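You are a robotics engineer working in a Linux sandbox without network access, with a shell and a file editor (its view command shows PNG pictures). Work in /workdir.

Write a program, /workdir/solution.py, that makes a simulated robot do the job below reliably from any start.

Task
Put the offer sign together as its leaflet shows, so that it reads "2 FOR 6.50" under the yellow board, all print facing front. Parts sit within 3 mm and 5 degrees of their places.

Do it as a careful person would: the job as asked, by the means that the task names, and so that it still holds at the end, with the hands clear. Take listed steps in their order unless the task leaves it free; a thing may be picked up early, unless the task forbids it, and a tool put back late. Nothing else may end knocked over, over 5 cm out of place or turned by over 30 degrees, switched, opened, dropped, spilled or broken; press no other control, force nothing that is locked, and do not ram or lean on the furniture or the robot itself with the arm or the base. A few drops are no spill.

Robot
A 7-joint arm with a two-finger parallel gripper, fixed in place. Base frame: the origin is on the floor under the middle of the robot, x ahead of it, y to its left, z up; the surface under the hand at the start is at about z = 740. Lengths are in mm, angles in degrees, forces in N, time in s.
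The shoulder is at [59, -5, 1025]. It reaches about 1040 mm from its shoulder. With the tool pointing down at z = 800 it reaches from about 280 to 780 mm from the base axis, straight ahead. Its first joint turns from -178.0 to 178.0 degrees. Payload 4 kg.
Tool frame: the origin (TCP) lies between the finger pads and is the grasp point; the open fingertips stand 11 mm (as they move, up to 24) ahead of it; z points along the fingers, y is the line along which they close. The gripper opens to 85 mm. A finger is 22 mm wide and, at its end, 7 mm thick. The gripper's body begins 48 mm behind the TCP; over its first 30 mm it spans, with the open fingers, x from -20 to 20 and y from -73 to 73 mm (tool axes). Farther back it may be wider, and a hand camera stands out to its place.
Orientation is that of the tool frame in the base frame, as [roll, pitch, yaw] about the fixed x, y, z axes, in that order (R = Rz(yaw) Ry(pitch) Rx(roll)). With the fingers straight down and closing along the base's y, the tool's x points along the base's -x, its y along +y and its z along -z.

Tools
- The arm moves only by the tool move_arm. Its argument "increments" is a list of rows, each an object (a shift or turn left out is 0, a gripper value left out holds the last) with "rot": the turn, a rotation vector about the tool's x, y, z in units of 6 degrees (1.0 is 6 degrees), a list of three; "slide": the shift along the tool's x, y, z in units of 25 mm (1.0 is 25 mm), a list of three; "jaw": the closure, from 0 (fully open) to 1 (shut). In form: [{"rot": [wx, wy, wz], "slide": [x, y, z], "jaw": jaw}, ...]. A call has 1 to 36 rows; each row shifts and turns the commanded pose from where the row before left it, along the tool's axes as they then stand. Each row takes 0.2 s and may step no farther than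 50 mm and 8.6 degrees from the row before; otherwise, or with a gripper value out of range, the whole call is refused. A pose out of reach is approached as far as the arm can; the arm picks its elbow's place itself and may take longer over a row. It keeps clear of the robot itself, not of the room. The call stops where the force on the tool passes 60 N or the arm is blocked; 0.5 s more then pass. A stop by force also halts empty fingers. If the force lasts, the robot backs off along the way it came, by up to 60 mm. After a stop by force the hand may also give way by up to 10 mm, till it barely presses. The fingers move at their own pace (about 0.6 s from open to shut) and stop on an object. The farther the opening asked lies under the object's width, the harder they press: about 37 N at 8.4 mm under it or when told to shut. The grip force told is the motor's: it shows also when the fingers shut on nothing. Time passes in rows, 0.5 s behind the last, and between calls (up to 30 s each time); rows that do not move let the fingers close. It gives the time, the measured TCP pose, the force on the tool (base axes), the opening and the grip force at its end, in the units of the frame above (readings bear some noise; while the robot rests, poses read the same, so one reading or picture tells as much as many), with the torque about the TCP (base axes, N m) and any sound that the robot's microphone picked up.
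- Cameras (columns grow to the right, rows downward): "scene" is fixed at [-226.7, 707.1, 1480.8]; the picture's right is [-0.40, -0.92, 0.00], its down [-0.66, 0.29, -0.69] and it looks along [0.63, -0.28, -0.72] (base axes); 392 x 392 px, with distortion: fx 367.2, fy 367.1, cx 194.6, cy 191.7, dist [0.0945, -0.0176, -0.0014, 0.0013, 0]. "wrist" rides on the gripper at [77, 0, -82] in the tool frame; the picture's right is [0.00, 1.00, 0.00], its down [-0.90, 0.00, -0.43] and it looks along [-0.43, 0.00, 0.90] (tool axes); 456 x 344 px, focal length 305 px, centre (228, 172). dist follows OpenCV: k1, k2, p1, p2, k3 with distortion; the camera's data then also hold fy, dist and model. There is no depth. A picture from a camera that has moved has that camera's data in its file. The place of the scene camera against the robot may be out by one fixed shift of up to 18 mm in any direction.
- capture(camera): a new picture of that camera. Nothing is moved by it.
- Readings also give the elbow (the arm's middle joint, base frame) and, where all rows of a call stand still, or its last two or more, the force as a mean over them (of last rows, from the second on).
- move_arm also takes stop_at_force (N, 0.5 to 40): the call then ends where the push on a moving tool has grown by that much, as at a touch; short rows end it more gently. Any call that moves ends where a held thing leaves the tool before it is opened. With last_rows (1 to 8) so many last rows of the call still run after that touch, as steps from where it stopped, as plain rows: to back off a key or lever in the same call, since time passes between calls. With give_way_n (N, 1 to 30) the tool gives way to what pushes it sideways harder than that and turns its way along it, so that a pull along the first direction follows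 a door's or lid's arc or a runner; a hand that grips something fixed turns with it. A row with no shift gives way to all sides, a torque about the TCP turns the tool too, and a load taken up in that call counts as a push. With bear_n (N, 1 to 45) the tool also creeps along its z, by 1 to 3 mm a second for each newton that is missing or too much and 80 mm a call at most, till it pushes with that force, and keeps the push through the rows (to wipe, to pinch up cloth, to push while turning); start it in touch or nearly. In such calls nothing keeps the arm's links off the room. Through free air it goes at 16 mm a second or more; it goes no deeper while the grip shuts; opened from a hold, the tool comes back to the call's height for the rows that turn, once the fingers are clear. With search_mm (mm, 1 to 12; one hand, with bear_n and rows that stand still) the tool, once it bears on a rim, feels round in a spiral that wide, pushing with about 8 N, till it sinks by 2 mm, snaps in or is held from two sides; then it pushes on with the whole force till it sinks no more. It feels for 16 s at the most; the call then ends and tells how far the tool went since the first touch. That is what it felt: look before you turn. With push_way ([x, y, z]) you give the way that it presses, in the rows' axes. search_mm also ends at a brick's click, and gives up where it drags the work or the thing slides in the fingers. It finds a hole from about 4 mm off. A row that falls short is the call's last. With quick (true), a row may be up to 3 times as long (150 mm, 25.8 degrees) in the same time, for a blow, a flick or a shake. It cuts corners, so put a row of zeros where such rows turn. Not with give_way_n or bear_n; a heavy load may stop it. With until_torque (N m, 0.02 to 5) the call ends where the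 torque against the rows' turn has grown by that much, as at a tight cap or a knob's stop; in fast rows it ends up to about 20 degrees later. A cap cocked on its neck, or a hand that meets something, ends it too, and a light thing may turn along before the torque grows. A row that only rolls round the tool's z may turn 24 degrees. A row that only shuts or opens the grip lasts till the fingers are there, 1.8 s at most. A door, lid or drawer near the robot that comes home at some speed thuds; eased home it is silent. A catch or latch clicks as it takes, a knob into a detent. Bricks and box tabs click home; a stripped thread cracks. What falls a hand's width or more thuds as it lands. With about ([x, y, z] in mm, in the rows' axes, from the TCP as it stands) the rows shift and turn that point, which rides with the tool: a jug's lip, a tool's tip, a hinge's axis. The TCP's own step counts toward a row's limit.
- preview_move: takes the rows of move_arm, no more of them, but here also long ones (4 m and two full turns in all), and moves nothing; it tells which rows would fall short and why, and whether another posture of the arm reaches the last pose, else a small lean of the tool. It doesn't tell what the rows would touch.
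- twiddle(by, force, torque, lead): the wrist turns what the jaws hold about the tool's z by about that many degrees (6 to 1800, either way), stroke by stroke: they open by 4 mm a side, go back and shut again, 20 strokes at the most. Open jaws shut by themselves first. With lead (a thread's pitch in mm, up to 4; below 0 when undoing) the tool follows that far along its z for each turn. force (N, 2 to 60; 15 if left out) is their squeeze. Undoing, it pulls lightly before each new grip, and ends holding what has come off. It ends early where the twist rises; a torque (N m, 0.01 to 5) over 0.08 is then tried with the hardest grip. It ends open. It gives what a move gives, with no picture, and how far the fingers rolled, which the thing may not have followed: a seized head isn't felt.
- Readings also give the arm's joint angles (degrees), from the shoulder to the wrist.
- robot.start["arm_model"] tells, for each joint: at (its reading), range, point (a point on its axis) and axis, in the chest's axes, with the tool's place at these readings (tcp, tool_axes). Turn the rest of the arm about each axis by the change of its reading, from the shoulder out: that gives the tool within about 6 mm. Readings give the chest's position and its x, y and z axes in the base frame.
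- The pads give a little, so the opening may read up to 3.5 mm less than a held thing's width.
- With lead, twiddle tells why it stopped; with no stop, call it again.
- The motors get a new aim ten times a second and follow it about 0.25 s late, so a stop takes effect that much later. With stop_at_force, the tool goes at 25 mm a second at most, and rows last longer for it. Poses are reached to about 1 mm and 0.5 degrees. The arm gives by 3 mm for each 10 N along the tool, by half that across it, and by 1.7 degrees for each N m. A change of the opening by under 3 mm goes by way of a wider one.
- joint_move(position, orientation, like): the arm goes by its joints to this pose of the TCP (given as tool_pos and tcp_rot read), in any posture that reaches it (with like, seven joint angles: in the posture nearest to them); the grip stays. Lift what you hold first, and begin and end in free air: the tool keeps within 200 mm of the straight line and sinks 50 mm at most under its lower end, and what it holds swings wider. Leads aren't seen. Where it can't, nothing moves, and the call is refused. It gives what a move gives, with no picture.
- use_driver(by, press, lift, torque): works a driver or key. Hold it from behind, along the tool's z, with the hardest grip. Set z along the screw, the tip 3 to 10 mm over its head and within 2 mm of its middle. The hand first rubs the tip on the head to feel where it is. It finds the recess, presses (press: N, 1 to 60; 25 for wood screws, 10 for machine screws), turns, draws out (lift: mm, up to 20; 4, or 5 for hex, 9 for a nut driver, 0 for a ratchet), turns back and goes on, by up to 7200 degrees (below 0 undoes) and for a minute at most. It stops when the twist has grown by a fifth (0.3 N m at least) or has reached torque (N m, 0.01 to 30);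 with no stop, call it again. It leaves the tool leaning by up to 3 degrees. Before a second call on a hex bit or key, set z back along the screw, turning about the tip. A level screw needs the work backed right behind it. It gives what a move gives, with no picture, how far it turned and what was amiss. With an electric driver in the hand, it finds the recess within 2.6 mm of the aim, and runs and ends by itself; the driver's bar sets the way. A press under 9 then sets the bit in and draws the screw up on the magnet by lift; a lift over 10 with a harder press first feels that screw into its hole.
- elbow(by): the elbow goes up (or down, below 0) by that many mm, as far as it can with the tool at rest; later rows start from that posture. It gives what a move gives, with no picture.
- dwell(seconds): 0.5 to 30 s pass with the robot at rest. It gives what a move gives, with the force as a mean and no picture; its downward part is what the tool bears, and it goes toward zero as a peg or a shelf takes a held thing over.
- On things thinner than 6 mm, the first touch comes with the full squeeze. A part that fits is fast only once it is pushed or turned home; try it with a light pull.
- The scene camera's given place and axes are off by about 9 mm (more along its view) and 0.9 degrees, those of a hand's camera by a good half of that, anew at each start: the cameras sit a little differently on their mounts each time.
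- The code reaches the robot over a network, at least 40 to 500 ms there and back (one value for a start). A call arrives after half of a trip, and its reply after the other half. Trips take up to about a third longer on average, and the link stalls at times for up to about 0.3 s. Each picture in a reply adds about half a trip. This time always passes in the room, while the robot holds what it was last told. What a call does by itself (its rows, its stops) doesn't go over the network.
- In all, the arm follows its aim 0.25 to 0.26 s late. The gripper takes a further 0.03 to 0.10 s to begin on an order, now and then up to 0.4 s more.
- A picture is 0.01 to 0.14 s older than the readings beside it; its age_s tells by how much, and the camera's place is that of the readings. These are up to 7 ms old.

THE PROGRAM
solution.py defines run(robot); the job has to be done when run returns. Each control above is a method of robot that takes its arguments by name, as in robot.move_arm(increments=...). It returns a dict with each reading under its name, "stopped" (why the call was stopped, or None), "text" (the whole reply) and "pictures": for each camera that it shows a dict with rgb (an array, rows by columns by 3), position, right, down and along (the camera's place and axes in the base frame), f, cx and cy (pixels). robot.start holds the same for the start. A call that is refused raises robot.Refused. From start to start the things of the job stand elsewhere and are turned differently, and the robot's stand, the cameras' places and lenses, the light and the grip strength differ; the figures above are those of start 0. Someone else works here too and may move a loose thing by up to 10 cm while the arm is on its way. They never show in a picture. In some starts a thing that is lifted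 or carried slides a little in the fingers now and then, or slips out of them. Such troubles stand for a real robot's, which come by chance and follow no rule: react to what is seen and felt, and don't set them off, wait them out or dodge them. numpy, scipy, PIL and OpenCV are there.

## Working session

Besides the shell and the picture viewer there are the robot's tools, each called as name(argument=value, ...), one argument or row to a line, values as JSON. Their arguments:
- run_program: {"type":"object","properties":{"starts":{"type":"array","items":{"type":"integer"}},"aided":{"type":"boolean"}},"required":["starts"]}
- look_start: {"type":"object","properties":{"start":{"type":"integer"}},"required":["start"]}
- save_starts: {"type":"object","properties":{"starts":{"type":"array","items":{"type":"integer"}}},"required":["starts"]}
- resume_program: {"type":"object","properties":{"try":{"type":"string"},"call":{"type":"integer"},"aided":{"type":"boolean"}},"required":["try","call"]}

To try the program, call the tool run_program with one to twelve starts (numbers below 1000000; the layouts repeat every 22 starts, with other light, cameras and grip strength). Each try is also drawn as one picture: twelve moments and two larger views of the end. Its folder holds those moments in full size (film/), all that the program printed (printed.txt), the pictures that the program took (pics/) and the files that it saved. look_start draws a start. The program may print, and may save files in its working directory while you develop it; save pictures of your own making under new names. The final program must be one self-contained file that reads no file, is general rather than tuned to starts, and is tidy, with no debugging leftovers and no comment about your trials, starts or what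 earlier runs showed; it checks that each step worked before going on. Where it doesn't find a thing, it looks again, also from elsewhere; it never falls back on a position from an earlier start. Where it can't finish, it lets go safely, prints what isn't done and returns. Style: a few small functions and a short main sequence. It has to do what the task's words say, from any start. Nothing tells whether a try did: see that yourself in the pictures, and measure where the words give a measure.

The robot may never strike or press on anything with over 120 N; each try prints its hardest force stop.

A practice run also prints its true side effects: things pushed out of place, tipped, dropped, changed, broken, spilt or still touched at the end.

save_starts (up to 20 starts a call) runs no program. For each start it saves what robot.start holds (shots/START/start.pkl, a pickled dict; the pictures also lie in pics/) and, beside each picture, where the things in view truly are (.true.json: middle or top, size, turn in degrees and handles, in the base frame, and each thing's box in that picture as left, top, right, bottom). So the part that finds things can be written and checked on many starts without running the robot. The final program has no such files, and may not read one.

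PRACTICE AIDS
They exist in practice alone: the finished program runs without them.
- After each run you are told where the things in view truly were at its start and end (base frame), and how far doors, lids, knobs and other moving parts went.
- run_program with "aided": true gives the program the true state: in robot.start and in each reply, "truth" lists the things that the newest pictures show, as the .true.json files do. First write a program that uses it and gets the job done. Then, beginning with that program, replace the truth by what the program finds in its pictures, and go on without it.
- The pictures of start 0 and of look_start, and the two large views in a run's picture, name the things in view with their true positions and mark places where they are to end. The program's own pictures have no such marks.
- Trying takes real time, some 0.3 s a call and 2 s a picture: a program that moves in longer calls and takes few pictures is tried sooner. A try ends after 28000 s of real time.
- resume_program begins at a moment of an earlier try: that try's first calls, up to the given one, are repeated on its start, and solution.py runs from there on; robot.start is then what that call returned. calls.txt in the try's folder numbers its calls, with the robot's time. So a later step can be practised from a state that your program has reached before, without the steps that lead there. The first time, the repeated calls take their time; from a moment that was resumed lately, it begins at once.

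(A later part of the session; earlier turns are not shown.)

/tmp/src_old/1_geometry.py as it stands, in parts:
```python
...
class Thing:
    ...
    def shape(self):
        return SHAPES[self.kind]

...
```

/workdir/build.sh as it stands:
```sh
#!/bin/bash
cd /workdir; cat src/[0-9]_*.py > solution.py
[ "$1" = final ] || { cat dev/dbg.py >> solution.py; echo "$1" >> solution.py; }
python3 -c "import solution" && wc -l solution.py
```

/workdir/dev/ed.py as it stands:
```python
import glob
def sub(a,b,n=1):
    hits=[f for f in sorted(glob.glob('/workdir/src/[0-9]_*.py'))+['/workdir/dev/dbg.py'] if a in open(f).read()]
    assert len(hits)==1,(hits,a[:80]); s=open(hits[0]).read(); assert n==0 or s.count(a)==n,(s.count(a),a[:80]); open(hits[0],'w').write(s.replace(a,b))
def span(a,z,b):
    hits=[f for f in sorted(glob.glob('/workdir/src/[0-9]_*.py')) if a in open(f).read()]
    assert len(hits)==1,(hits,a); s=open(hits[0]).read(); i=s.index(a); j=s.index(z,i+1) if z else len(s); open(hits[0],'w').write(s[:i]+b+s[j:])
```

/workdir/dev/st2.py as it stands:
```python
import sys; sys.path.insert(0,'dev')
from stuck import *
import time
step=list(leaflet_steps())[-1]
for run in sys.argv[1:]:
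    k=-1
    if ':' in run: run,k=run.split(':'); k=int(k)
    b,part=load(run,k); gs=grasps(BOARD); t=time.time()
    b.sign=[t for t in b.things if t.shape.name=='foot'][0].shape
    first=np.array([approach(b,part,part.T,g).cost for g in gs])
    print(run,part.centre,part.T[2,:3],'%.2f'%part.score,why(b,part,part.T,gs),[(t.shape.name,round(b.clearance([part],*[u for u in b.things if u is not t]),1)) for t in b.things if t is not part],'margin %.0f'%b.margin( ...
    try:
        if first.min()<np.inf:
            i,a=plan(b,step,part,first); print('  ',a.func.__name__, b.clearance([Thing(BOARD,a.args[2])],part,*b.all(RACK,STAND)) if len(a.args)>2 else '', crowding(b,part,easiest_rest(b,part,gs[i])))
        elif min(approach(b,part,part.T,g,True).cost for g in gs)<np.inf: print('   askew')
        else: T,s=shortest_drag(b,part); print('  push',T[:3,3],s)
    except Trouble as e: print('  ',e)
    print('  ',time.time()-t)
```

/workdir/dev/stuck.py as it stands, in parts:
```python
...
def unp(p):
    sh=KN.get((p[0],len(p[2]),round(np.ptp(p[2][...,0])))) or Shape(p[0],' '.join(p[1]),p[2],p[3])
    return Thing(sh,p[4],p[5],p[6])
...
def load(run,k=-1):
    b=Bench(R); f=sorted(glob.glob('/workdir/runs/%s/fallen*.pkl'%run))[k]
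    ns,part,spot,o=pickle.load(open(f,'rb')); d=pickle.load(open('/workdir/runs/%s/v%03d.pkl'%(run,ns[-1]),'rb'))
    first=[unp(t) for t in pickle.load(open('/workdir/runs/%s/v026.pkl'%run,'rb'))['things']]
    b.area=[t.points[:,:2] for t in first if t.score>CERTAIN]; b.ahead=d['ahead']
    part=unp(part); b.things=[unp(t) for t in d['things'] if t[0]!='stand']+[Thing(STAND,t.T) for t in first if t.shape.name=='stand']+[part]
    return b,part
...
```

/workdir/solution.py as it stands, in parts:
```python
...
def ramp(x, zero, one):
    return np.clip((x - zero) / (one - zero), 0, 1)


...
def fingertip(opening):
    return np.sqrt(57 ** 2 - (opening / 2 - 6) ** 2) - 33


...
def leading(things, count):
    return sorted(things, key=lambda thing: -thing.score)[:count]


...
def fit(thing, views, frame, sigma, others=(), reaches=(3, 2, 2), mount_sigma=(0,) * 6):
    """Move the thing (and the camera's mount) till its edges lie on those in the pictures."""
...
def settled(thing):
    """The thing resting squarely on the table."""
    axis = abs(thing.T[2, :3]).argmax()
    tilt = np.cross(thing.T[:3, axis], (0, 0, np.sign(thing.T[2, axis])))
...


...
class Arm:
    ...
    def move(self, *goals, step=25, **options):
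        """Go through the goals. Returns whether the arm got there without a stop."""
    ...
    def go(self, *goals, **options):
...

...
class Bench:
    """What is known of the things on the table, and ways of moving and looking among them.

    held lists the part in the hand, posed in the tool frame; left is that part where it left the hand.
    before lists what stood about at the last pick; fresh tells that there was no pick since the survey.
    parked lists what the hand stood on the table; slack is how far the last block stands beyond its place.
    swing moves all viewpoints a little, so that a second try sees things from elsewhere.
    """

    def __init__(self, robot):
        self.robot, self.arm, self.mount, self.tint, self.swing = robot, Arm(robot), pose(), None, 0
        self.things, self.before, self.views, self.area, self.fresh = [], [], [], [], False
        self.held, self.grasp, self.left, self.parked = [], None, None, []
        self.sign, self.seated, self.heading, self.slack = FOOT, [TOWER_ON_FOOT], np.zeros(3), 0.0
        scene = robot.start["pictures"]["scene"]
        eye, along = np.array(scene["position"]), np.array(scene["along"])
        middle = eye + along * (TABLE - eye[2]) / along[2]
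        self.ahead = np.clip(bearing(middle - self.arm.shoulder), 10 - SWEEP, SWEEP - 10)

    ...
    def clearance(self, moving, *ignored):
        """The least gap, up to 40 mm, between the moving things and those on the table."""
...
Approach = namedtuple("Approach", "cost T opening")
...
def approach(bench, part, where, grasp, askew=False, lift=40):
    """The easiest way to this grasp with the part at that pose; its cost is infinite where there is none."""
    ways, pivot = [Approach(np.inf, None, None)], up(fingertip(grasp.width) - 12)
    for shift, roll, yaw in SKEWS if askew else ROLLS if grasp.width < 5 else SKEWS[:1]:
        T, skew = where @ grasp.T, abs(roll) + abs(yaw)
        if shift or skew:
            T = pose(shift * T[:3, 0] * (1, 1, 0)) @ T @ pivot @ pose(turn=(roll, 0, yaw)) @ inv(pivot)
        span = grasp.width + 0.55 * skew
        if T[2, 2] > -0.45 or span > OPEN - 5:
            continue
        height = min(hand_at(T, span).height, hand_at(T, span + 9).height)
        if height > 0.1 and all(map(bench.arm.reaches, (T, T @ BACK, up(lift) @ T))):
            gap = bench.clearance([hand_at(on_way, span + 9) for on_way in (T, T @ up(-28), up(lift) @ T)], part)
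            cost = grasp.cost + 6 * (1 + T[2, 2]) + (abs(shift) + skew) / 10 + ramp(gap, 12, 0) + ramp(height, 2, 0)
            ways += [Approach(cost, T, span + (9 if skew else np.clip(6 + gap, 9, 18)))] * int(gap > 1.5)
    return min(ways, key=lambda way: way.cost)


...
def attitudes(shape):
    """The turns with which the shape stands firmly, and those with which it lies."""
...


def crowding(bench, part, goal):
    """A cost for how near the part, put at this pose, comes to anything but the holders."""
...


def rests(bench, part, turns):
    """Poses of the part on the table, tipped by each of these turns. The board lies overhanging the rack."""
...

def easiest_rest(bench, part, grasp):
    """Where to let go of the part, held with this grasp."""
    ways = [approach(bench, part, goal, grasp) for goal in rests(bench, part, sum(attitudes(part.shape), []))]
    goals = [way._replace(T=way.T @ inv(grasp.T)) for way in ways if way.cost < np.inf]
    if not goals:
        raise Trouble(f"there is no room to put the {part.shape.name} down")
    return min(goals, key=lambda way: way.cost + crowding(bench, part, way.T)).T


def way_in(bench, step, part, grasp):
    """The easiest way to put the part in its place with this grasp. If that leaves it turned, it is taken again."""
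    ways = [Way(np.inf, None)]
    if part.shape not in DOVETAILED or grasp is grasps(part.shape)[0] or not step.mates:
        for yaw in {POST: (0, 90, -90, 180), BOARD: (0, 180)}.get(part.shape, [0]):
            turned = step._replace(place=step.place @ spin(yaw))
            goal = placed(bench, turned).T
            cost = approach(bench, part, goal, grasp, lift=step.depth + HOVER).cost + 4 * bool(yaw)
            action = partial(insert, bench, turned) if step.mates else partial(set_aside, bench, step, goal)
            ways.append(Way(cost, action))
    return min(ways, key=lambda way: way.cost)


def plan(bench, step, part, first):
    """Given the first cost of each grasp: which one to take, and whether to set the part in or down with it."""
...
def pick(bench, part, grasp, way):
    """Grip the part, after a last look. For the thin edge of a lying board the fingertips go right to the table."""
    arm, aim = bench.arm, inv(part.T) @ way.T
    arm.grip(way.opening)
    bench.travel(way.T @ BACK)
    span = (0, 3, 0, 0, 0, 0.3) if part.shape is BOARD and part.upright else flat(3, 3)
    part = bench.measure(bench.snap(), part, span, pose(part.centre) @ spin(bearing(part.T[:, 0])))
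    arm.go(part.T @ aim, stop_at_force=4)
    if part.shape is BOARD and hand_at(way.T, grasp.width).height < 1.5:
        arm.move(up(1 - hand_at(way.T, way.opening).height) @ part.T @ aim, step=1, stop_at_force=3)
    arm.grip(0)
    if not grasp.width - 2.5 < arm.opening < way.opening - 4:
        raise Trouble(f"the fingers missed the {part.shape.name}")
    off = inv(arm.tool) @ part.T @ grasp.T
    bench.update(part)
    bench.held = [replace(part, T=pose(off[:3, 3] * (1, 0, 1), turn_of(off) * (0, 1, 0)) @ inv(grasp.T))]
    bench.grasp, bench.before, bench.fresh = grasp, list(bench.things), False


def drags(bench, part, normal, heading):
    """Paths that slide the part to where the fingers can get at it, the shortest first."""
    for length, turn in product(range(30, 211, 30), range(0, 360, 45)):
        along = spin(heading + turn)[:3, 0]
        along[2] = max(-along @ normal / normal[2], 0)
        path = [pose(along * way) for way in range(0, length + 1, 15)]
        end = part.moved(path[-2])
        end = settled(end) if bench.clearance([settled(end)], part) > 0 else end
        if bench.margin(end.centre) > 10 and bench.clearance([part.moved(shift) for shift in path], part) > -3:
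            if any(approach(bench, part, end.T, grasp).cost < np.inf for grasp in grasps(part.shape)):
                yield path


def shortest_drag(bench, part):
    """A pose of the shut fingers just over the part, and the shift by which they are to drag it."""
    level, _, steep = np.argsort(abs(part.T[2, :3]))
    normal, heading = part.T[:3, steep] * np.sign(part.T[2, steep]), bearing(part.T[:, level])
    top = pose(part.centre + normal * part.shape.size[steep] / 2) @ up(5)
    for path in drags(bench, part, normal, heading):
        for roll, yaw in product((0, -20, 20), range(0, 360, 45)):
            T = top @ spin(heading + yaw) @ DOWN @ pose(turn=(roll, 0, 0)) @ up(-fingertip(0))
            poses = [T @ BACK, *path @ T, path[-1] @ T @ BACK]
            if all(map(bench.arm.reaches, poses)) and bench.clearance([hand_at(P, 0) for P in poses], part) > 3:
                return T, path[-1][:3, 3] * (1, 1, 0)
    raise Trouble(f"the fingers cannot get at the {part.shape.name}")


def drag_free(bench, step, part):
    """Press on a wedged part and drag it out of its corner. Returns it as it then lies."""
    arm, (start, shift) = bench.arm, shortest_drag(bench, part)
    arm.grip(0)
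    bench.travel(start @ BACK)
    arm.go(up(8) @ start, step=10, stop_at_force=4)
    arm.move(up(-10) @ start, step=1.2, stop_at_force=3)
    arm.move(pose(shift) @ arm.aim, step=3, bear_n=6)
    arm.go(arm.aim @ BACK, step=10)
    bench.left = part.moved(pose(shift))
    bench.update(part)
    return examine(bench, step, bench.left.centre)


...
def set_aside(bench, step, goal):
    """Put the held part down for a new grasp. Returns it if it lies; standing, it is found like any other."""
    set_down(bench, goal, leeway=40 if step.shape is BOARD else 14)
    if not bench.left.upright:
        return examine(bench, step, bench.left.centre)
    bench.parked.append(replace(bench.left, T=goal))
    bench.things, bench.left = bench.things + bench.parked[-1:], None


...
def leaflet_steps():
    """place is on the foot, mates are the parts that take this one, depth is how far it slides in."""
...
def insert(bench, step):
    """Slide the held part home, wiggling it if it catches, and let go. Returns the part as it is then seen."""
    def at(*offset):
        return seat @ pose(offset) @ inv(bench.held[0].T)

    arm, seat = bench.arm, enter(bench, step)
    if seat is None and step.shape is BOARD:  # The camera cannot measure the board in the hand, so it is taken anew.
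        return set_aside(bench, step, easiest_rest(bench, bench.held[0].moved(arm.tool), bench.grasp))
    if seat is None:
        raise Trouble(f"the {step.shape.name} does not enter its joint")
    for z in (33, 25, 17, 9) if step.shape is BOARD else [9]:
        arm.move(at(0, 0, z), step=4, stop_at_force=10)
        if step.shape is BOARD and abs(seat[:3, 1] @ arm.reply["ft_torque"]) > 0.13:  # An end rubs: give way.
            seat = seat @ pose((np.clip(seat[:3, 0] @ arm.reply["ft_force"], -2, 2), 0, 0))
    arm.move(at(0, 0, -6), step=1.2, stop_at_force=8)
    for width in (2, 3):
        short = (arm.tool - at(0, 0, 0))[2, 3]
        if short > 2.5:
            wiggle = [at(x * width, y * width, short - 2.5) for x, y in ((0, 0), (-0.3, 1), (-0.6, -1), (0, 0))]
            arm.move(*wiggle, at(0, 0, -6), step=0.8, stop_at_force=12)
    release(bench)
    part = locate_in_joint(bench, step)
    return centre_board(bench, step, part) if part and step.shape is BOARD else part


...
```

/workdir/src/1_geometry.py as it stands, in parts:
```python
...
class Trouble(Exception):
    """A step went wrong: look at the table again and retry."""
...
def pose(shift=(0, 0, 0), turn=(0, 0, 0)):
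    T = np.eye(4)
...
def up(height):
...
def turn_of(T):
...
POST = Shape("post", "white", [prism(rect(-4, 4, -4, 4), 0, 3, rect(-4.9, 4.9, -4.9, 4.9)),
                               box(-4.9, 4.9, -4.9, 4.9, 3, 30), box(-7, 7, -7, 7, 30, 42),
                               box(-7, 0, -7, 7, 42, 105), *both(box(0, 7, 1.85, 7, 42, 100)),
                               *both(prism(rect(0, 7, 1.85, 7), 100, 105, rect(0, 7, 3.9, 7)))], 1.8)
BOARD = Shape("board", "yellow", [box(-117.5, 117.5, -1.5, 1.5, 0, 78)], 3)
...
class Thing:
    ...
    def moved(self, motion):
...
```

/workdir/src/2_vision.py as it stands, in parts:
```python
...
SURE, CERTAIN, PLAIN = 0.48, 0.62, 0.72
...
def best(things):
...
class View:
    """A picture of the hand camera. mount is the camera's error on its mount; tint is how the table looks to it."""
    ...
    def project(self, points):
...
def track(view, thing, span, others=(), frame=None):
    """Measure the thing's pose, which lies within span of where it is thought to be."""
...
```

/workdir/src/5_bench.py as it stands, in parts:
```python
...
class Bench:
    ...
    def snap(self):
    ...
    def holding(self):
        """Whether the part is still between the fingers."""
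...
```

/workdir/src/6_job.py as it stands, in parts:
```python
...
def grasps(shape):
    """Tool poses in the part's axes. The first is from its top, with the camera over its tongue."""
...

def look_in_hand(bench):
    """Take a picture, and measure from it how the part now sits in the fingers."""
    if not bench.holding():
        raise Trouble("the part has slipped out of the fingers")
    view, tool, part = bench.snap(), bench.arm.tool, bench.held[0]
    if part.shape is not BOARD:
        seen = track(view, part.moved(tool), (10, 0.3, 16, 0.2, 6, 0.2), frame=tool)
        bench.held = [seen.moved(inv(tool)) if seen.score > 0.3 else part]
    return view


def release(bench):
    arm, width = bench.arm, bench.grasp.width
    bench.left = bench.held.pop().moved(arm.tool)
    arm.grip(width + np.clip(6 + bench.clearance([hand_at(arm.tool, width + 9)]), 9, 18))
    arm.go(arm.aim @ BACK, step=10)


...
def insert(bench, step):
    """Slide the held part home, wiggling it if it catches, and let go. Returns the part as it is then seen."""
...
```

```bash
cd /workdir && grep -n -A26 "^def fit(" src/2_vision.py; grep -n -A12 "^def track(" src/2_vision.py; grep -n -A3 "^def best" src/*.py; cat > dev/ih.py <<'E'
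import sys; sys.path.insert(0,'dev')
from stuck import *
import time
ims=[]
for n in (72,82,83,88):
    d=pickle.load(open('runs/054_start628/v%03d.pkl'%n,'rb'))
    v=View(d['pictures']['wrist'],d['gripper_width'],d['mount'],d['tint'])
    tool=pose(d['tool_pos']); tool[:3,:3]=Rotation.from_euler('xyz',d['tcp_rot'],degrees=True).as_matrix()
    if not d['held']: continue
    g=grasps(POST)[0]; g=[g for g in grasps(POST) if abs(g.T[2,3]-99)<0.2 and g.T[2,2]<-0.999 and g.T[0,0]<-0.99][0]
    part=Thing(POST,tool@inv(g.T)); res=[]; t=time.time()
    for z,a in product((0,15,30),(0,-10,10,-20,20)):
        s=track(v,Thing(POST,tool@pose(turn=(0,a,0))@up(z)@inv(g.T)),(10, 0.3, 16, 0.2, 6, 0.2), frame=tool); res.append((s.score,z,a,s))
    for sc,z,a,s in sorted(res,key=lambda r:-r[0])[:4]: print(n,'%.2f'%sc,z,a,(inv(s.T)@tool)[:3,3],turn_of(inv(part.T)@s.T))
    print(time.time()-t)
    s=max(res,key=lambda r:r[0])[3]
    im=cv2.resize(d['pictures']['wrist']['rgb'][...,::-1],None,fx=1.5,fy=1.5)
    for p in v.project(s.points)[::3]: cv2.circle(im,(int(p[0]*1.5),int(p[1]*1.5)),0,(0,255,0),-1)
    ims.append(im[120:,170:520])
cv2.imwrite('/tmp/ih.png',np.hstack(ims))
E
python3 dev/ih.py
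```

```text
141:def fit(thing, views, frame, sigma, others=(), reaches=(3, 2, 2), mount_sigma=(0,) * 6):
142-    """Move the thing (and the camera's mount) till its edges lie on those in the pictures."""
143-    sigma = np.diag(np.r_[sigma, mount_sigma])
144-    sigma = sigma[sigma.any(1)]
145-    mount, x, eye = views[0].mount, np.zeros(len(sigma)), np.eye(len(sigma))
146-
147-    def posed(x):
148-        change = x @ sigma
149-        for view in views:
150-            view.mount = mount @ pose(change[6:9], change[9:])
151-        return thing.moved(frame @ pose(change[:3], change[3:6]) @ inv(frame))
152-
153-    def across(x):
154-        T = posed(x).T
155-        return np.concatenate([(view.project(apply(T, e.points)) * e.normals).sum(1)
156-                               for view, e in zip(views, edges)])
157-
158-    for reach in reaches:
159-        edges = [view.edges(posed(x), others) for view in views]
160-        offset, weight = np.hstack([view.nearest_steps(e, reach) for view, e in zip(views, edges)])
161-        weight *= np.concatenate([e.lengths for e in edges]) / 3
162-        slopes = (np.array([across(x + 0.01 * d) for d in eye]) - across(x)) / 0.01
163-        step = np.zeros(len(x))
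164-        for scale in reach * np.array([0.7, 0.4, 0.25, 0.25]):
165-            weighted = slopes * weight / (1 + ((step @ slopes - offset) / scale) ** 2)
166-            step = np.linalg.solve(weighted @ slopes.T + eye, weighted @ offset - x)
167-        x = x + step
188:def track(view, thing, span, others=(), frame=None):
189-    """Measure the thing's pose, which lies within span of where it is thought to be."""
190-    frame = pose(thing.centre) if frame is None else frame
191-    return best(fit(start, [view], frame, span, others)
192-                for start in (thing, match_edges(view, thing, span, others, frame)))
193-
194-
195-def colour_mask(view, shape, others):
196-    """+1 where the picture has the shape's colours, -1 where it has not, 0 where something hides it."""
197-    mask = np.minimum(sum(view.masks[colour] for colour in shape.colours), 1)
198-    if shape in (*BLOCKS, BOARD):
199-        outlines, _ = cv2.findContours(np.uint8(mask > 0.5), cv2.RETR_EXTERNAL, cv2.CHAIN_APPROX_NONE)
200-        filled = cv2.drawContours(np.zeros_like(mask), outlines, -1, 1, cv2.FILLED)
src/2_vision.py:16:def best(things):
src/2_vision.py-17-    return leading(things, 1)[0]
src/2_vision.py-18-
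src/2_vision.py-19-
72 0.72 15 0 [ -2.66  -0.34 122.54] [ 0.1   0.71 -0.01]
72 0.72 30 0 [ -2.64  -0.34 122.52] [ 0.09  0.71 -0.02]
72 0.72 0 0 [ -2.56  -0.35 122.42] [ 0.09  0.68 -0.03]
72 0.71 30 -20 [ -2.54  -0.34 122.52] [ 0.09  0.52 -0.01]
0.8096935749053955
82 0.40 30 0 [ -4.24   0.03 127.53] [-0.04  2.83  0.02]
82 0.39 30 10 [ -4.2    0.03 127.5 ] [-0.04  2.8   0.02]
82 0.39 15 10 [ -4.19   0.02 127.48] [-0.04  2.8   0.02]
82 0.39 15 0 [ -4.11   0.03 127.39] [-0.04  2.77  0.02]
0.8122448921203613
83 0.46 30 -10 [ -0.25  -0.1  128.85] [ 0.04 -7.9  -0.01]
83 0.46 15 -10 [ -0.29  -0.1  128.91] [ 0.04 -7.88 -0.01]
83 0.44 15 -20 [  0.98  -0.11 129.22] [  0.02 -11.12  -0.03]
83 0.44 15 0 [ -2.32  -0.12 127.14] [ 0.01 -0.59  0.01]
0.8128056526184082
88 0.41 15 -20 [  5.09  -0.16 121.65] [  0.02 -21.04   0.02]
88 0.40 30 -20 [  4.33  -0.12 121.2 ] [ -0.04 -17.71   0.01]
88 0.39 15 -10 [  0.06   0.12 128.79] [-0.08 -8.64 -0.01]
88 0.39 30 -10 [  1.7    0.12 128.8 ] [ -0.1  -12.94  -0.  ]
0.8011007308959961
```

View /tmp/ih.png

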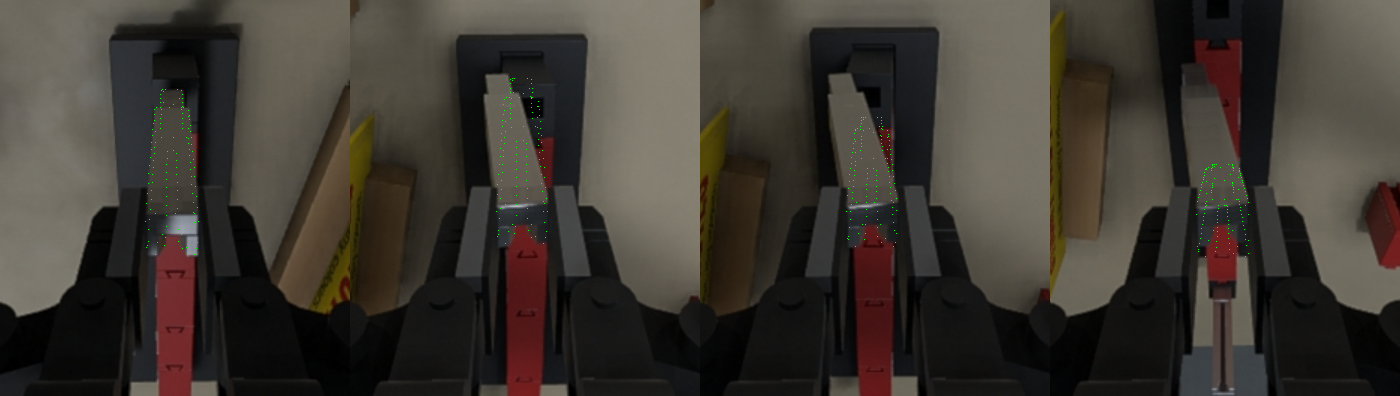

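```bash
cd /workdir && sed -n '/^def match_edges/,/^def track/p' src/2_vision.py; sed -n '/    def move/,/    def grip/p' src/4_arm.py; cat > /tmp/e.py <<'E'
exec(open('dev/ed.py').read())
span('def look_in_hand(bench):','def release(','''def track_held(view, part, tips):
    """The pads keep a part square, unless it has slid to the very fingertips."""
    seen = track(view, part, (10, 0.3, 16, 0.2, 6, 0.2), frame=tips)
    if seen.score > SURE:
        return seen
    starts = [part.moved(tips @ pose((0, 0, z), (roll, pitch, 0)) @ inv(tips))
              for z, roll, pitch in product((0, 20), (0, -6, 6), (0, -12, 12))]
    loose = best(track(view, start, (10, 3, 16, 3, 6, 0.2), frame=tips) for start in starts)
    return loose if loose.score > CERTAIN else seen


def look_in_hand(bench):
    """Take a picture, and measure from it how the part now sits in the fingers."""
    if not bench.holding():
        raise Trouble("the part has slipped out of the fingers")
    view, tool, part = bench.snap(), bench.arm.tool, bench.held[0]
    if part.shape is not BOARD:
        seen = track_held(view, part.moved(tool), tool)
        bench.held = [seen.moved(inv(tool)) if seen.score > 0.3 else part]
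    return view


'''.replace('tips):','tool):').replace('frame=tips','frame=tool').replace('(tips @','(tool @').replace('inv(tips)','inv(tool)'))
E
python3 /tmp/e.py; ./build.sh final; cat > dev/ih.py <<'E'
import sys; sys.path.insert(0,'dev')
from stuck import *
import time,re
def one(run,n,reset=False):
    d=pickle.load(open('%s/v%03d.pkl'%(run,n),'rb'))
    if not d['held'] or d['held'][0][0]=='board': return
    v=View(d['pictures']['wrist'],d['gripper_width'],d['mount'],d['tint'])
    tool=pose(d['tool_pos']); tool[:3,:3]=Rotation.from_euler('xyz',d['tcp_rot'],degrees=True).as_matrix()
    part=unp(d['held'][0])
    if reset:
        g=[g for g in grasps(POST) if abs(g.T[2,3]-99)<0.2 and g.T[2,2]<-0.999 and g.T[0,0]<-0.99][0]; part=Thing(POST,tool@inv(g.T))
    t=time.time(); a=track(v,part,(10, 0.3, 16, 0.2, 6, 0.2),frame=tool); S.CERTAIN=0; s=track_held(v,part,tool); S.CERTAIN=0.62
    print(run,n,part.shape.name,'%.2f -> %.2f'%(a.score,s.score),(inv(s.T)@tool)[:3,3],turn_of(inv(part.T)@s.T),'w',d['gripper_width'],'%.1fs'%(time.time()-t))
for n in (82,83,84,88,93): one('runs/054_start628',n,True)
cnt=0; low=[]
for f in sorted(glob.glob('runs/05[024]_*/log.txt')):
    if '054_start628' in f: continue
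    L=open(f).read().split('\n')
    for i,l in enumerate(L):
        if l.startswith('  [pic') and i+2<len(L) and L[i+1].strip().startswith('track') and 'track foot' in L[i+2] and 'track foot' not in L[i+1]:
            sc=float(re.search(r' (-?\d\.\d\d) ',L[i+1]).group(1)); cnt+=1; low.append(sc)
            if sc<0.5: one(f[:-8],int(l.split()[1]))
print(cnt,np.percentile(low,[0,1,5,25,50]))
E
python3 dev/ih.py
```

```text
def match_edges(view, thing, span, others, frame):
    """Move the thing, within span, to where its edges best meet those of the picture."""
    edges = view.edges(thing, others)
    if len(edges.points) < 10:
        return replace(thing, score=0.0)
    points, (nx, ny) = apply(thing.T, edges.points), edges.normals.T
    swing = np.radians(norm(points - frame[:3, 3], axis=1).mean())
    pixels = np.repeat([1, swing], 3) * span * view.focal / norm(points - view.eye, axis=1).mean()
    moves = nudges(frame, span, np.round(pixels / 2))
    weights = np.c_[nx * nx - ny * ny, 2 * nx * ny] * edges.lengths[:, None] / edges.lengths.sum()
    merit = np.concatenate([np.tensordot(sample(view.edge_field, view.project_moved(some, points)), weights)
                            for some in np.array_split(moves, len(moves) // 400 + 1)])
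    return replace(thing.moved(moves[merit.argmax()]), score=merit.max())


def track(view, thing, span, others=(), frame=None):
    def move(self, *goals, step=25, **options):
        """Go through the goals. Returns whether the arm got there without a stop."""
        poses = [self.aim]
        for goal in goals:
            if not np.allclose(goal, poses[-1]):
                poses += self.between(poses[-1], goal, step)[1:] + [goal]
        poses += poses[-1:] * 2
        rows = [{"slide": list(D[:3, 3] / 25), "rot": list(turn_of(D) / 6)}
                for D in inv(poses[:-1]) @ poses[1:]]
        for first in range(0, len(rows), 36):
            self.reply = self.robot.move_arm(increments=rows[first:first + 36], **options)
            if self.reply["stopped"] or self.cramped:
                self.aim = self.tool
                return False
        error = inv(poses[-1]) @ self.tool
        trust = 0 if norm(self.reply["ft_force"]) > 3 else 0.4 if norm(error[:3, 3]) < 1.2 else 0.9
        self.aim = poses[-1] @ pose(trust * error[:3, 3], trust * turn_of(error))
        return True

    def go(self, *goals, **options):
        if not self.move(*goals, **options):
            raise Trouble(f"the arm stopped on its way ({self.reply['stopped'] or 'out of reach'})")

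    def untangle(self, goal):
        """Go by the joints, high above the table, to the elbow-up posture of this pose."""
        self.move(self.raised(self.aim, TABLE + 350), stop_at_force=15)
        if self.tool[2, 3] < TABLE + 250:
            raise Trouble("the arm cannot get clear of the table")
        angles = Rotation.from_matrix(goal[:3, :3]).as_euler("xyz", degrees=True)
        self.reply = self.robot.joint_move(position=list(goal[:3, 3]), orientation=list(angles),
                                           like=[bearing(self.wrist(goal)), 25, 0, 70, 0, 70, self.last_joint(goal)])
        self.aim = self.tool

    def raise_elbow(self):
        if abs(self.reply["joint angles"][2]) > 28:
            self.reply = self.robot.elbow(by=200)
            self.aim = self.tool

    def grip(self, opening):
1570 solution.py
runs/054_start628 82 post 0.26 -> 0.75 [  0.07  -2.13 121.9 ] [-6.56  3.08  0.7 ] w 14.3 42.7s
runs/054_start628 83 post 0.32 -> 0.78 [  0.16  -3.12 122.22] [-8.55  3.35  0.14] w 14.3 43.1s
runs/054_start628 84 post 0.33 -> 0.75 [ -0.83  -2.83 122.13] [-7.73  6.14  0.38] w 14.3 41.2s
runs/054_start628 88 post 0.34 -> 0.69 [ -1.61  -2.64 122.76] [-7.72  6.31 -0.48] w 14.3 41.8s
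runs/054_start628 93 post 0.30 -> 0.73 [ -2.06  -2.87 123.96] [-7.39  5.82 -0.55] w 14.3 44.8s
runs/050_start616 57 end piece 0.47 -> 0.49 [-0.15 -0.61 44.58] [-0.38  0.11  0.04] w 22.0 26.0s
runs/054_start627 62 end piece 0.48 -> 0.48 [-1.03  0.08 44.88] [ 0.06  0.23 -0.04] w 21.9 0.1s
runs/054_start633 62 end piece 0.48 -> 0.51 [-1.6  -0.75 43.32] [-0.5  -0.18  0.04] w 22.2 38.7s
runs/054_start635 82 end piece 0.48 -> 0.48 [ 0.14 -0.26 43.06] [ 0.55 -0.03 -0.  ] w 21.8 111.5s
275 [0.47 0.48 0.53 0.63 0.67]
```

```bash
cd /workdir && cat > /tmp/e.py <<'E'
exec(open('dev/ed.py').read())
span('def track_held(','def look_in_hand(','''def track_held(view, part, tool):
    """The pads keep a part square, unless it has slid to the very fingertips."""
    span, tips = (10, 0.3, 16, 0.2, 6, 0.2), tool @ up(fingertip(0))
    seen = track(view, part, span, frame=tool)
    if seen.score > SURE:
        return seen
    starts = [part.moved(tips @ pose(turn=(roll, pitch, 0)) @ up(14) @ inv(tips))
              for roll, pitch in product(range(-12, 13, 3), (0, -12, 12))]
    loose = best(fit(track(view, start, span, frame=tool), [view], tips, (3, 2, 3, 3, 3, 1), (), (5, 3, 2))
                 for start in starts)
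    return loose if loose.score > CERTAIN else seen


''')
# any part that does not enter is put down and taken anew
sub('''    if seat is None and step.shape is BOARD:  # The camera cannot measure the board in the hand, so it is taken anew.
''','''    if seat is None:  # It may sit badly in the hand, so it is put down and taken anew.
''')
sub('''    if seat is None:
        raise Trouble(f"the {step.shape.name} does not enter its joint")
''','')
span('def easiest_rest(','def way_in(','''def easiest_rest(bench, part, grasp):
    """Where to let go of the part, held with this grasp. A post held from above can only be stood on its end."""
    for turns in sum(attitudes(part.shape), []), [(0, 0, 0)] * (part.shape is POST):
        ways = [approach(bench, part, goal, grasp) for goal in rests(bench, part, turns)]
        goals = [way._replace(T=way.T @ inv(grasp.T)) for way in ways if way.cost < np.inf]
        if goals:
            return min(goals, key=lambda way: way.cost + crowding(bench, part, way.T)).T
    raise Trouble(f"there is no room to put the {part.shape.name} down")


''')
sub('''    """Put the held part down for a new grasp. Returns it if it lies; standing, it is found like any other."""''',
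    '''    """Put the held part down for a new grasp, and return it. A standing block is left to be found like any other."""''')
sub("    if not bench.left.upright:\n        return examine","    if step.shape is POST or not bench.left.upright:\n        return examine")
# failed grasps are not repeated
sub("    arm.go(part.T @ aim, stop_at_force=4)\n","    bench.tried.append(way.T[:3, 3])\n    arm.go(part.T @ aim, stop_at_force=4)\n")
sub("bench.grasp, bench.before, bench.fresh = grasp, list(bench.things), False","bench.grasp, bench.before, bench.tried, bench.fresh = grasp, list(bench.things), [], False")
sub("self.held, self.grasp, self.left, self.parked = [], None, None, []","self.held, self.grasp, self.left, self.parked, self.tried = [], None, None, [], []")
sub("    swing moves all viewpoints","    tried lists the points where grasps have failed since the last pick.\n    swing moves all viewpoints")
sub('''            ways += [Approach(cost, T, span''','''            cost += 3 * sum(ramp(norm(T[:3, 3] - point), 30, 15) for point in bench.tried)
            ways += [Approach(cost, T, span''')
# a leaning board is dragged by its face
sub("np.argsort(abs(part.T[2, :3]))","np.argsort(abs(part.T[2, :3]) / part.shape.size)")
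sub("/ 2) @ up(5)\n    for path in drags(bench, part, normal, heading):","/ 2) @ up(5 + 12 * norm(normal[:2]) / normal[2])\n    for path in drags(bench, part, normal, heading) if normal[2] > 0.55 else ():")
sub("arm.move(up(-10) @ start, step=1.2","arm.move(up(-20) @ start, step=1.2")
sub("end = settled(end) if bench.clearance([settled(end)], part) > 0 else end","end = settled(end) if normal[2] > 0.75 and bench.clearance([settled(end)], part) > 0 else end")
E
python3 /tmp/e.py; ./build.sh final; grep -n -A3 "^def ramp" solution.py; sed -i 's/^cnt=0/sys.exit()\ncnt=0/' dev/ih.py; (timeout 40 python3 dev/ih.py &) ; cat > dev/st5.py <<'E'
import sys; sys.path.insert(0,'dev')
from stuck import *
b,part=load('054_start628',2); gs=grasps(POST); step=list(leaflet_steps())[-2]
b.sign=[t for t in b.things if t.shape.name=='foot'][0].shape
b.views=[]
for n in range(98,107):
    d=pickle.load(open('runs/054_start628/v%03d.pkl'%n,'rb')); b.views.append(View(d['pictures']['wrist'],d['gripper_width'],d['mount'],d['tint']))
g=[g for g in gs if abs(g.T[2,3]-99)<0.2 and g.T[2,2]<-0.999 and g.T[0,0]<-0.99][0]
print(easiest_rest(b,part,g))
for k in range(2):
    ways=[approach(b,part,part.T,g) for g in gs]; i,a=plan(b,step,part,[w.cost for w in ways]); print(gs[i].T[:3,3],ways[i].cost); b.tried.append(ways[i].T[:3,3])
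E
(timeout 60 python3 dev/st5.py &); timeout 60 python3 dev/st2.py 052_start632 054_start635:0 054_start633:0 052_start627; sleep 12
```

```text
1574 solution.py
63:def ramp(x, zero, one):
64-    return np.clip((x - zero) / (one - zero), 0, 1)
65-
66-
052_start632 [ 299.88 -523.27  770.  ] [0.   0.69 0.72] 0.78 {'w3 reach': 103, 'w78 low': 124, 'w3 gap False': 7} [('leaflet', 40), ('rack', 40), ('block', 40), ('block', 40), ('foot', np.float64(-0.3)), ('stand', np.float64(0.4))] margin 128
  push [ 300.59 -524.08  812.27] [ 39.8 -44.9   0. ]
   12.850422859191895
054_start635 [318.96 341.51 765.  ] [-0.  0.  1.] 0.73 {'w3 gap False': 19, 'w3 gap True': 56, 'w3 reach': 37, 'w3 low': 2} [('leaflet', 40), ('rack', 40), ('post', 40), ('post', 40), ('block', 40), ('block', 40), ('block', np.float64(-0.1)), ('block', 40), ('block', 40), ('end piece', 40), ('foot', np.float64(27.7)), ('stand', 40)] margin 87
runs/054_start628 82 post 0.26 -> 0.58 [ -2.73  -2.6  116.27] [-7.03  6.34  1.2 ] w 14.3 6.0s
runs/054_start628 83 post 0.32 -> 0.60 [ -2.1   -3.42 109.3 ] [-9.13  7.2   0.43] w 14.3 4.6s
runs/054_start628 84 post 0.33 -> 0.62 [ -1.76  -2.77 115.26] [-7.88  8.63  0.94] w 14.3 4.2s
runs/054_start628 88 post 0.34 -> 0.56 [ -0.52  -2.38 113.91] [-7.83  8.29  1.91] w 14.3 3.4s
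runs/054_start628 93 post 0.30 -> 0.57 [  0.38  -2.25 113.46] [-7.3   7.08  1.62] w 14.3 2.9s
Traceback (most recent call last):
  File "/workdir/dev/st2.py", line 14, in <module>
    i,a=plan(b,step,part,first); print('  ',a.func.__name__, b.clearance([Thing(BOARD,a.args[2])],part,*b.all(RACK,STAND)) if len(a.args)>2 else '', crowding(b,part,easiest_rest(b,part,gs[i])))
        ~~~~^^^^^^^^^^^^^^^^^^^
  File "/workdir/solution.py", line 1226, in plan
    total = np.add(first, [way.cost for way in ways])
ValueError: operands could not be broadcast together with shapes (426,) (468,) 
```

```bash
cd /workdir && pkill -f dev/st5.py; cat > /tmp/e.py <<'E'
exec(open('dev/ed.py').read())
span('def track_held(','def look_in_hand(','''def track_held(view, part, tool):
    """The pads keep a part square, unless it has slid to the very fingertips and tilts there."""
    def slid(start):
        return track(view, start, (10, 0.3, 16, 0.2, 6, 0.2), frame=tool)

    def tilted(start):
        return fit(slid(start), [view], tips, (3, 2, 3, 3, 3, 0.2), (), (5, 3, 2))

    seen, tips = slid(part), tool @ up(fingertip(0))
    if seen.score > SURE:
        return seen
    guesses = [tilted(part.moved(tips @ pose(turn=(roll, 0, 0)) @ up(z) @ inv(tips)))
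               for roll, z in product(range(-12, 13, 3), (8, 22))]
    loose = best(map(tilted, leading(guesses, 4)))
    return loose if loose.score > CERTAIN else seen


''')
E
python3 /tmp/e.py; ./build.sh final; grep -n -A3 "^def leading" solution.py; export OMP_NUM_THREADS=1 OPENBLAS_NUM_THREADS=1; timeout 50 python3 dev/st5.py > /tmp/st5.txt 2>&1 & timeout 40 python3 dev/ih.py; timeout 20 python3 dev/st2.py 054_start635:2 054_start633:0 052_start627; wait; cat /tmp/st5.txt
```

```text
1578 solution.py
284:def leading(things, count):
285-    return sorted(things, key=lambda thing: -thing.score)[:count]
286-
287-
runs/054_start628 82 post 0.26 -> 0.75 [ -0.28  -2.21 122.29] [-6.61  3.18  0.35] w 14.3 1.9s
runs/054_start628 83 post 0.32 -> 0.78 [  0.08  -3.14 122.27] [-8.56  3.39  0.13] w 14.3 2.1s
runs/054_start628 84 post 0.33 -> 0.72 [ -1.85  -2.96 122.53] [-7.78  6.66  0.5 ] w 14.3 3.3s
runs/054_start628 88 post 0.34 -> 0.68 [ -0.98  -2.49 122.13] [-7.64  6.15  0.34] w 14.3 1.9s
runs/054_start628 93 post 0.30 -> 0.66 [ -1.27  -2.73 123.14] [-7.38  5.64  0.33] w 14.3 2.1s
054_start635 [366.85 495.29 771.25] [ 0.   -0.65  0.76] 0.73 {'w3 reach': 104, 'w78 low': 124, 'w3 gap False': 6} [('leaflet', 40), ('rack', 40), ('block', 40), ('block', 40), ('foot', np.float64(-1.5)), ('stand', np.float64(-0.9))] margin 89
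  push [367.66 496.08 814.78] [-41.93  42.92   0.  ]
   6.844077825546265
054_start633 [317.48 563.69 751.86] [-0.    0.96 -0.27] 0.76 {'w78 low': 142} [('leaflet', 40), ('rack', 40), ('block', 40), ('block', 40), ('foot', np.float64(1.3)), ('stand', np.float64(-0.6))] margin 104
   the fingers cannot get at the board
   0.9578018188476562
052_start627 [282.61 621.84 757.33] [ 0.   -0.93  0.36] 0.80 {'w78 low': 142} [('leaflet', 40), ('rack', 40), ('block', 40), ('block', 40), ('foot', np.float64(18.4)), ('stand', np.float64(1.8))] margin 83
  push [282.23 621.46 792.05] [30.   -0.18  0.  ]
   0.7400660514831543
[[ -0.87   0.5    0.   107.42]
 [ -0.5   -0.87  -0.   652.98]
 [ -0.    -0.     1.   740.  ]
 [  0.     0.     0.     1.  ]]
[17.99 -0.   81.  ] 1.5
[17.99 -0.   50.  ] 1.8333333333333333
```

```bash
cd /workdir && ./build.sh final; grep -n "development\|pickle\|open(\|truth\|_p(" solution.py; awk 'length>120' solution.py; python3 -c "import solution"; cp -r src bak/src_055; diff bak/solution_053_final.py solution.py
```

```text
1578 solution.py
781a782
>     tried lists the points where grasps have failed since the last pick.
788c789
<         self.held, self.grasp, self.left, self.parked = [], None, None, []
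---
>         self.held, self.grasp, self.left, self.parked, self.tried = [], None, None, [], []
1140a1142
>             cost += 3 * sum(ramp(norm(T[:3, 3] - point), 30, 15) for point in bench.tried)
1190,1195c1192,1198
<     """Where to let go of the part, held with this grasp."""
<     ways = [approach(bench, part, goal, grasp) for goal in rests(bench, part, sum(attitudes(part.shape), []))]
<     goals = [way._replace(T=way.T @ inv(grasp.T)) for way in ways if way.cost < np.inf]
<     if not goals:
<         raise Trouble(f"there is no room to put the {part.shape.name} down")
<     return min(goals, key=lambda way: way.cost + crowding(bench, part, way.T)).T
---
>     """Where to let go of the part, held with this grasp. A post held from above can only be stood on its end."""
>     for turns in sum(attitudes(part.shape), []), [(0, 0, 0)] * (part.shape is POST):
>         ways = [approach(bench, part, goal, grasp) for goal in rests(bench, part, turns)]
>         goals = [way._replace(T=way.T @ inv(grasp.T)) for way in ways if way.cost < np.inf]
>         if goals:
>             return min(goals, key=lambda way: way.cost + crowding(bench, part, way.T)).T
>     raise Trouble(f"there is no room to put the {part.shape.name} down")
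1235a1239
>     bench.tried.append(way.T[:3, 3])
1245c1249
<     bench.grasp, bench.before, bench.fresh = grasp, list(bench.things), False
---
>     bench.grasp, bench.before, bench.tried, bench.fresh = grasp, list(bench.things), [], False
1255c1259
<         end = settled(end) if bench.clearance([settled(end)], part) > 0 else end
---
>         end = settled(end) if normal[2] > 0.75 and bench.clearance([settled(end)], part) > 0 else end
1263c1267
<     level, _, steep = np.argsort(abs(part.T[2, :3]))
---
>     level, _, steep = np.argsort(abs(part.T[2, :3]) / part.shape.size)
1265,1266c1269,1270
<     top = pose(part.centre + normal * part.shape.size[steep] / 2) @ up(5)
<     for path in drags(bench, part, normal, heading):
---
>     top = pose(part.centre + normal * part.shape.size[steep] / 2) @ up(5 + 12 * norm(normal[:2]) / normal[2])
>     for path in drags(bench, part, normal, heading) if normal[2] > 0.55 else ():
1281c1285
<     arm.move(up(-10) @ start, step=1.2, stop_at_force=3)
---
>     arm.move(up(-20) @ start, step=1.2, stop_at_force=3)
1305a1310,1326
> def track_held(view, part, tool):
>     """The pads keep a part square, unless it has slid to the very fingertips and tilts there."""
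>     def slid(start):
>         return track(view, start, (10, 0.3, 16, 0.2, 6, 0.2), frame=tool)
> 
>     def tilted(start):
>         return fit(slid(start), [view], tips, (3, 2, 3, 3, 3, 0.2), (), (5, 3, 2))
> 
>     seen, tips = slid(part), tool @ up(fingertip(0))
>     if seen.score > SURE:
>         return seen
>     guesses = [tilted(part.moved(tips @ pose(turn=(roll, 0, 0)) @ up(z) @ inv(tips)))
>                for roll, z in product(range(-12, 13, 3), (8, 22))]
>     loose = best(map(tilted, leading(guesses, 4)))
>     return loose if loose.score > CERTAIN else seen
> 
> 
1312c1333
<         seen = track(view, part.moved(tool), (10, 0.3, 16, 0.2, 6, 0.2), frame=tool)
---
>         seen = track_held(view, part.moved(tool), tool)
1335c1356
<     """Put the held part down for a new grasp. Returns it if it lies; standing, it is found like any other."""
---
>     """Put the held part down for a new grasp, and return it. A standing block is left to be found like any other."""
1337c1358
<     if not bench.left.upright:
---
>     if step.shape is POST or not bench.left.upright:
1420c1441
<     if seat is None and step.shape is BOARD:  # The camera cannot measure the board in the hand, so it is taken anew.
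---
>     if seat is None:  # It may sit badly in the hand, so it is put down and taken anew.
1422,1423d1442
<     if seat is None:
<         raise Trouble(f"the {step.shape.name} does not enter its joint")
```

```bash
cd /workdir && export OMP_NUM_THREADS=1 OPENBLAS_NUM_THREADS=1; sed -i "s/^for n in (82,83,84,88,93).*/S.SURE=0.99\nfor r,n in (('050_start616',57),('054_start627',62),('054_start633',62),('054_start635',82),*[('054_start627',n) for n in range(28,50)]): one('runs\/'+r,n)/" dev/ih.py; timeout 45 python3 dev/ih.py
```

```text
runs/050_start616 57 end piece 0.47 -> 0.49 [-0.1  -0.65 44.53] [-0.36  0.08  0.2 ] w 22.0 1.3s
runs/054_start627 62 end piece 0.48 -> 0.48 [-0.84 -0.12 44.74] [-0.28  0.04 -0.05] w 21.9 1.3s
runs/054_start633 62 end piece 0.48 -> 0.51 [-1.57 -0.77 43.29] [-0.5  -0.19  0.11] w 22.2 1.4s
runs/054_start635 82 end piece 0.48 -> 0.48 [ 0.21 -0.27 43.  ] [ 0.48 -0.04 -0.1 ] w 21.8 1.8s
runs/054_start627 30 block 0.60 -> 0.61 [-0.49  0.04 42.62] [ 0.19 -0.1   0.13] w 22.2 1.5s
runs/054_start627 31 block 0.64 -> 0.64 [-0.56  0.27 42.81] [ 0.11 -0.04  0.04] w 22.2 1.5s
runs/054_start627 32 block 0.62 -> 0.62 [-0.27  0.03 42.57] [ 0.08  0.08 -0.06] w 22.2 1.5s
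runs/054_start627 37 block 0.64 -> 0.65 [-1.04 -0.05 43.72] [-0.13 -0.31  0.06] w 22.4 1.9s
runs/054_start627 38 block 0.63 -> 0.63 [-1.27  0.13 43.73] [0.02 0.05 0.04] w 22.4 2.0s
runs/054_start627 42 block 0.62 -> 0.63 [ 0.25  0.25 42.93] [ 0.29  0.07 -0.13] w 21.9 1.7s
runs/054_start627 43 block 0.63 -> 0.63 [ 0.37  0.31 42.97] [ 0.17 -0.07 -0.13] w 21.9 1.7s
runs/054_start627 44 block 0.63 -> 0.63 [ 0.54  0.11 42.92] [ 0.04  0.05 -0.11] w 21.9 2.0s
runs/054_start627 49 block 0.67 -> 0.68 [ 4.35  0.33 43.96] [ 0.25  0.09 -0.28] w 21.9 2.2s
```

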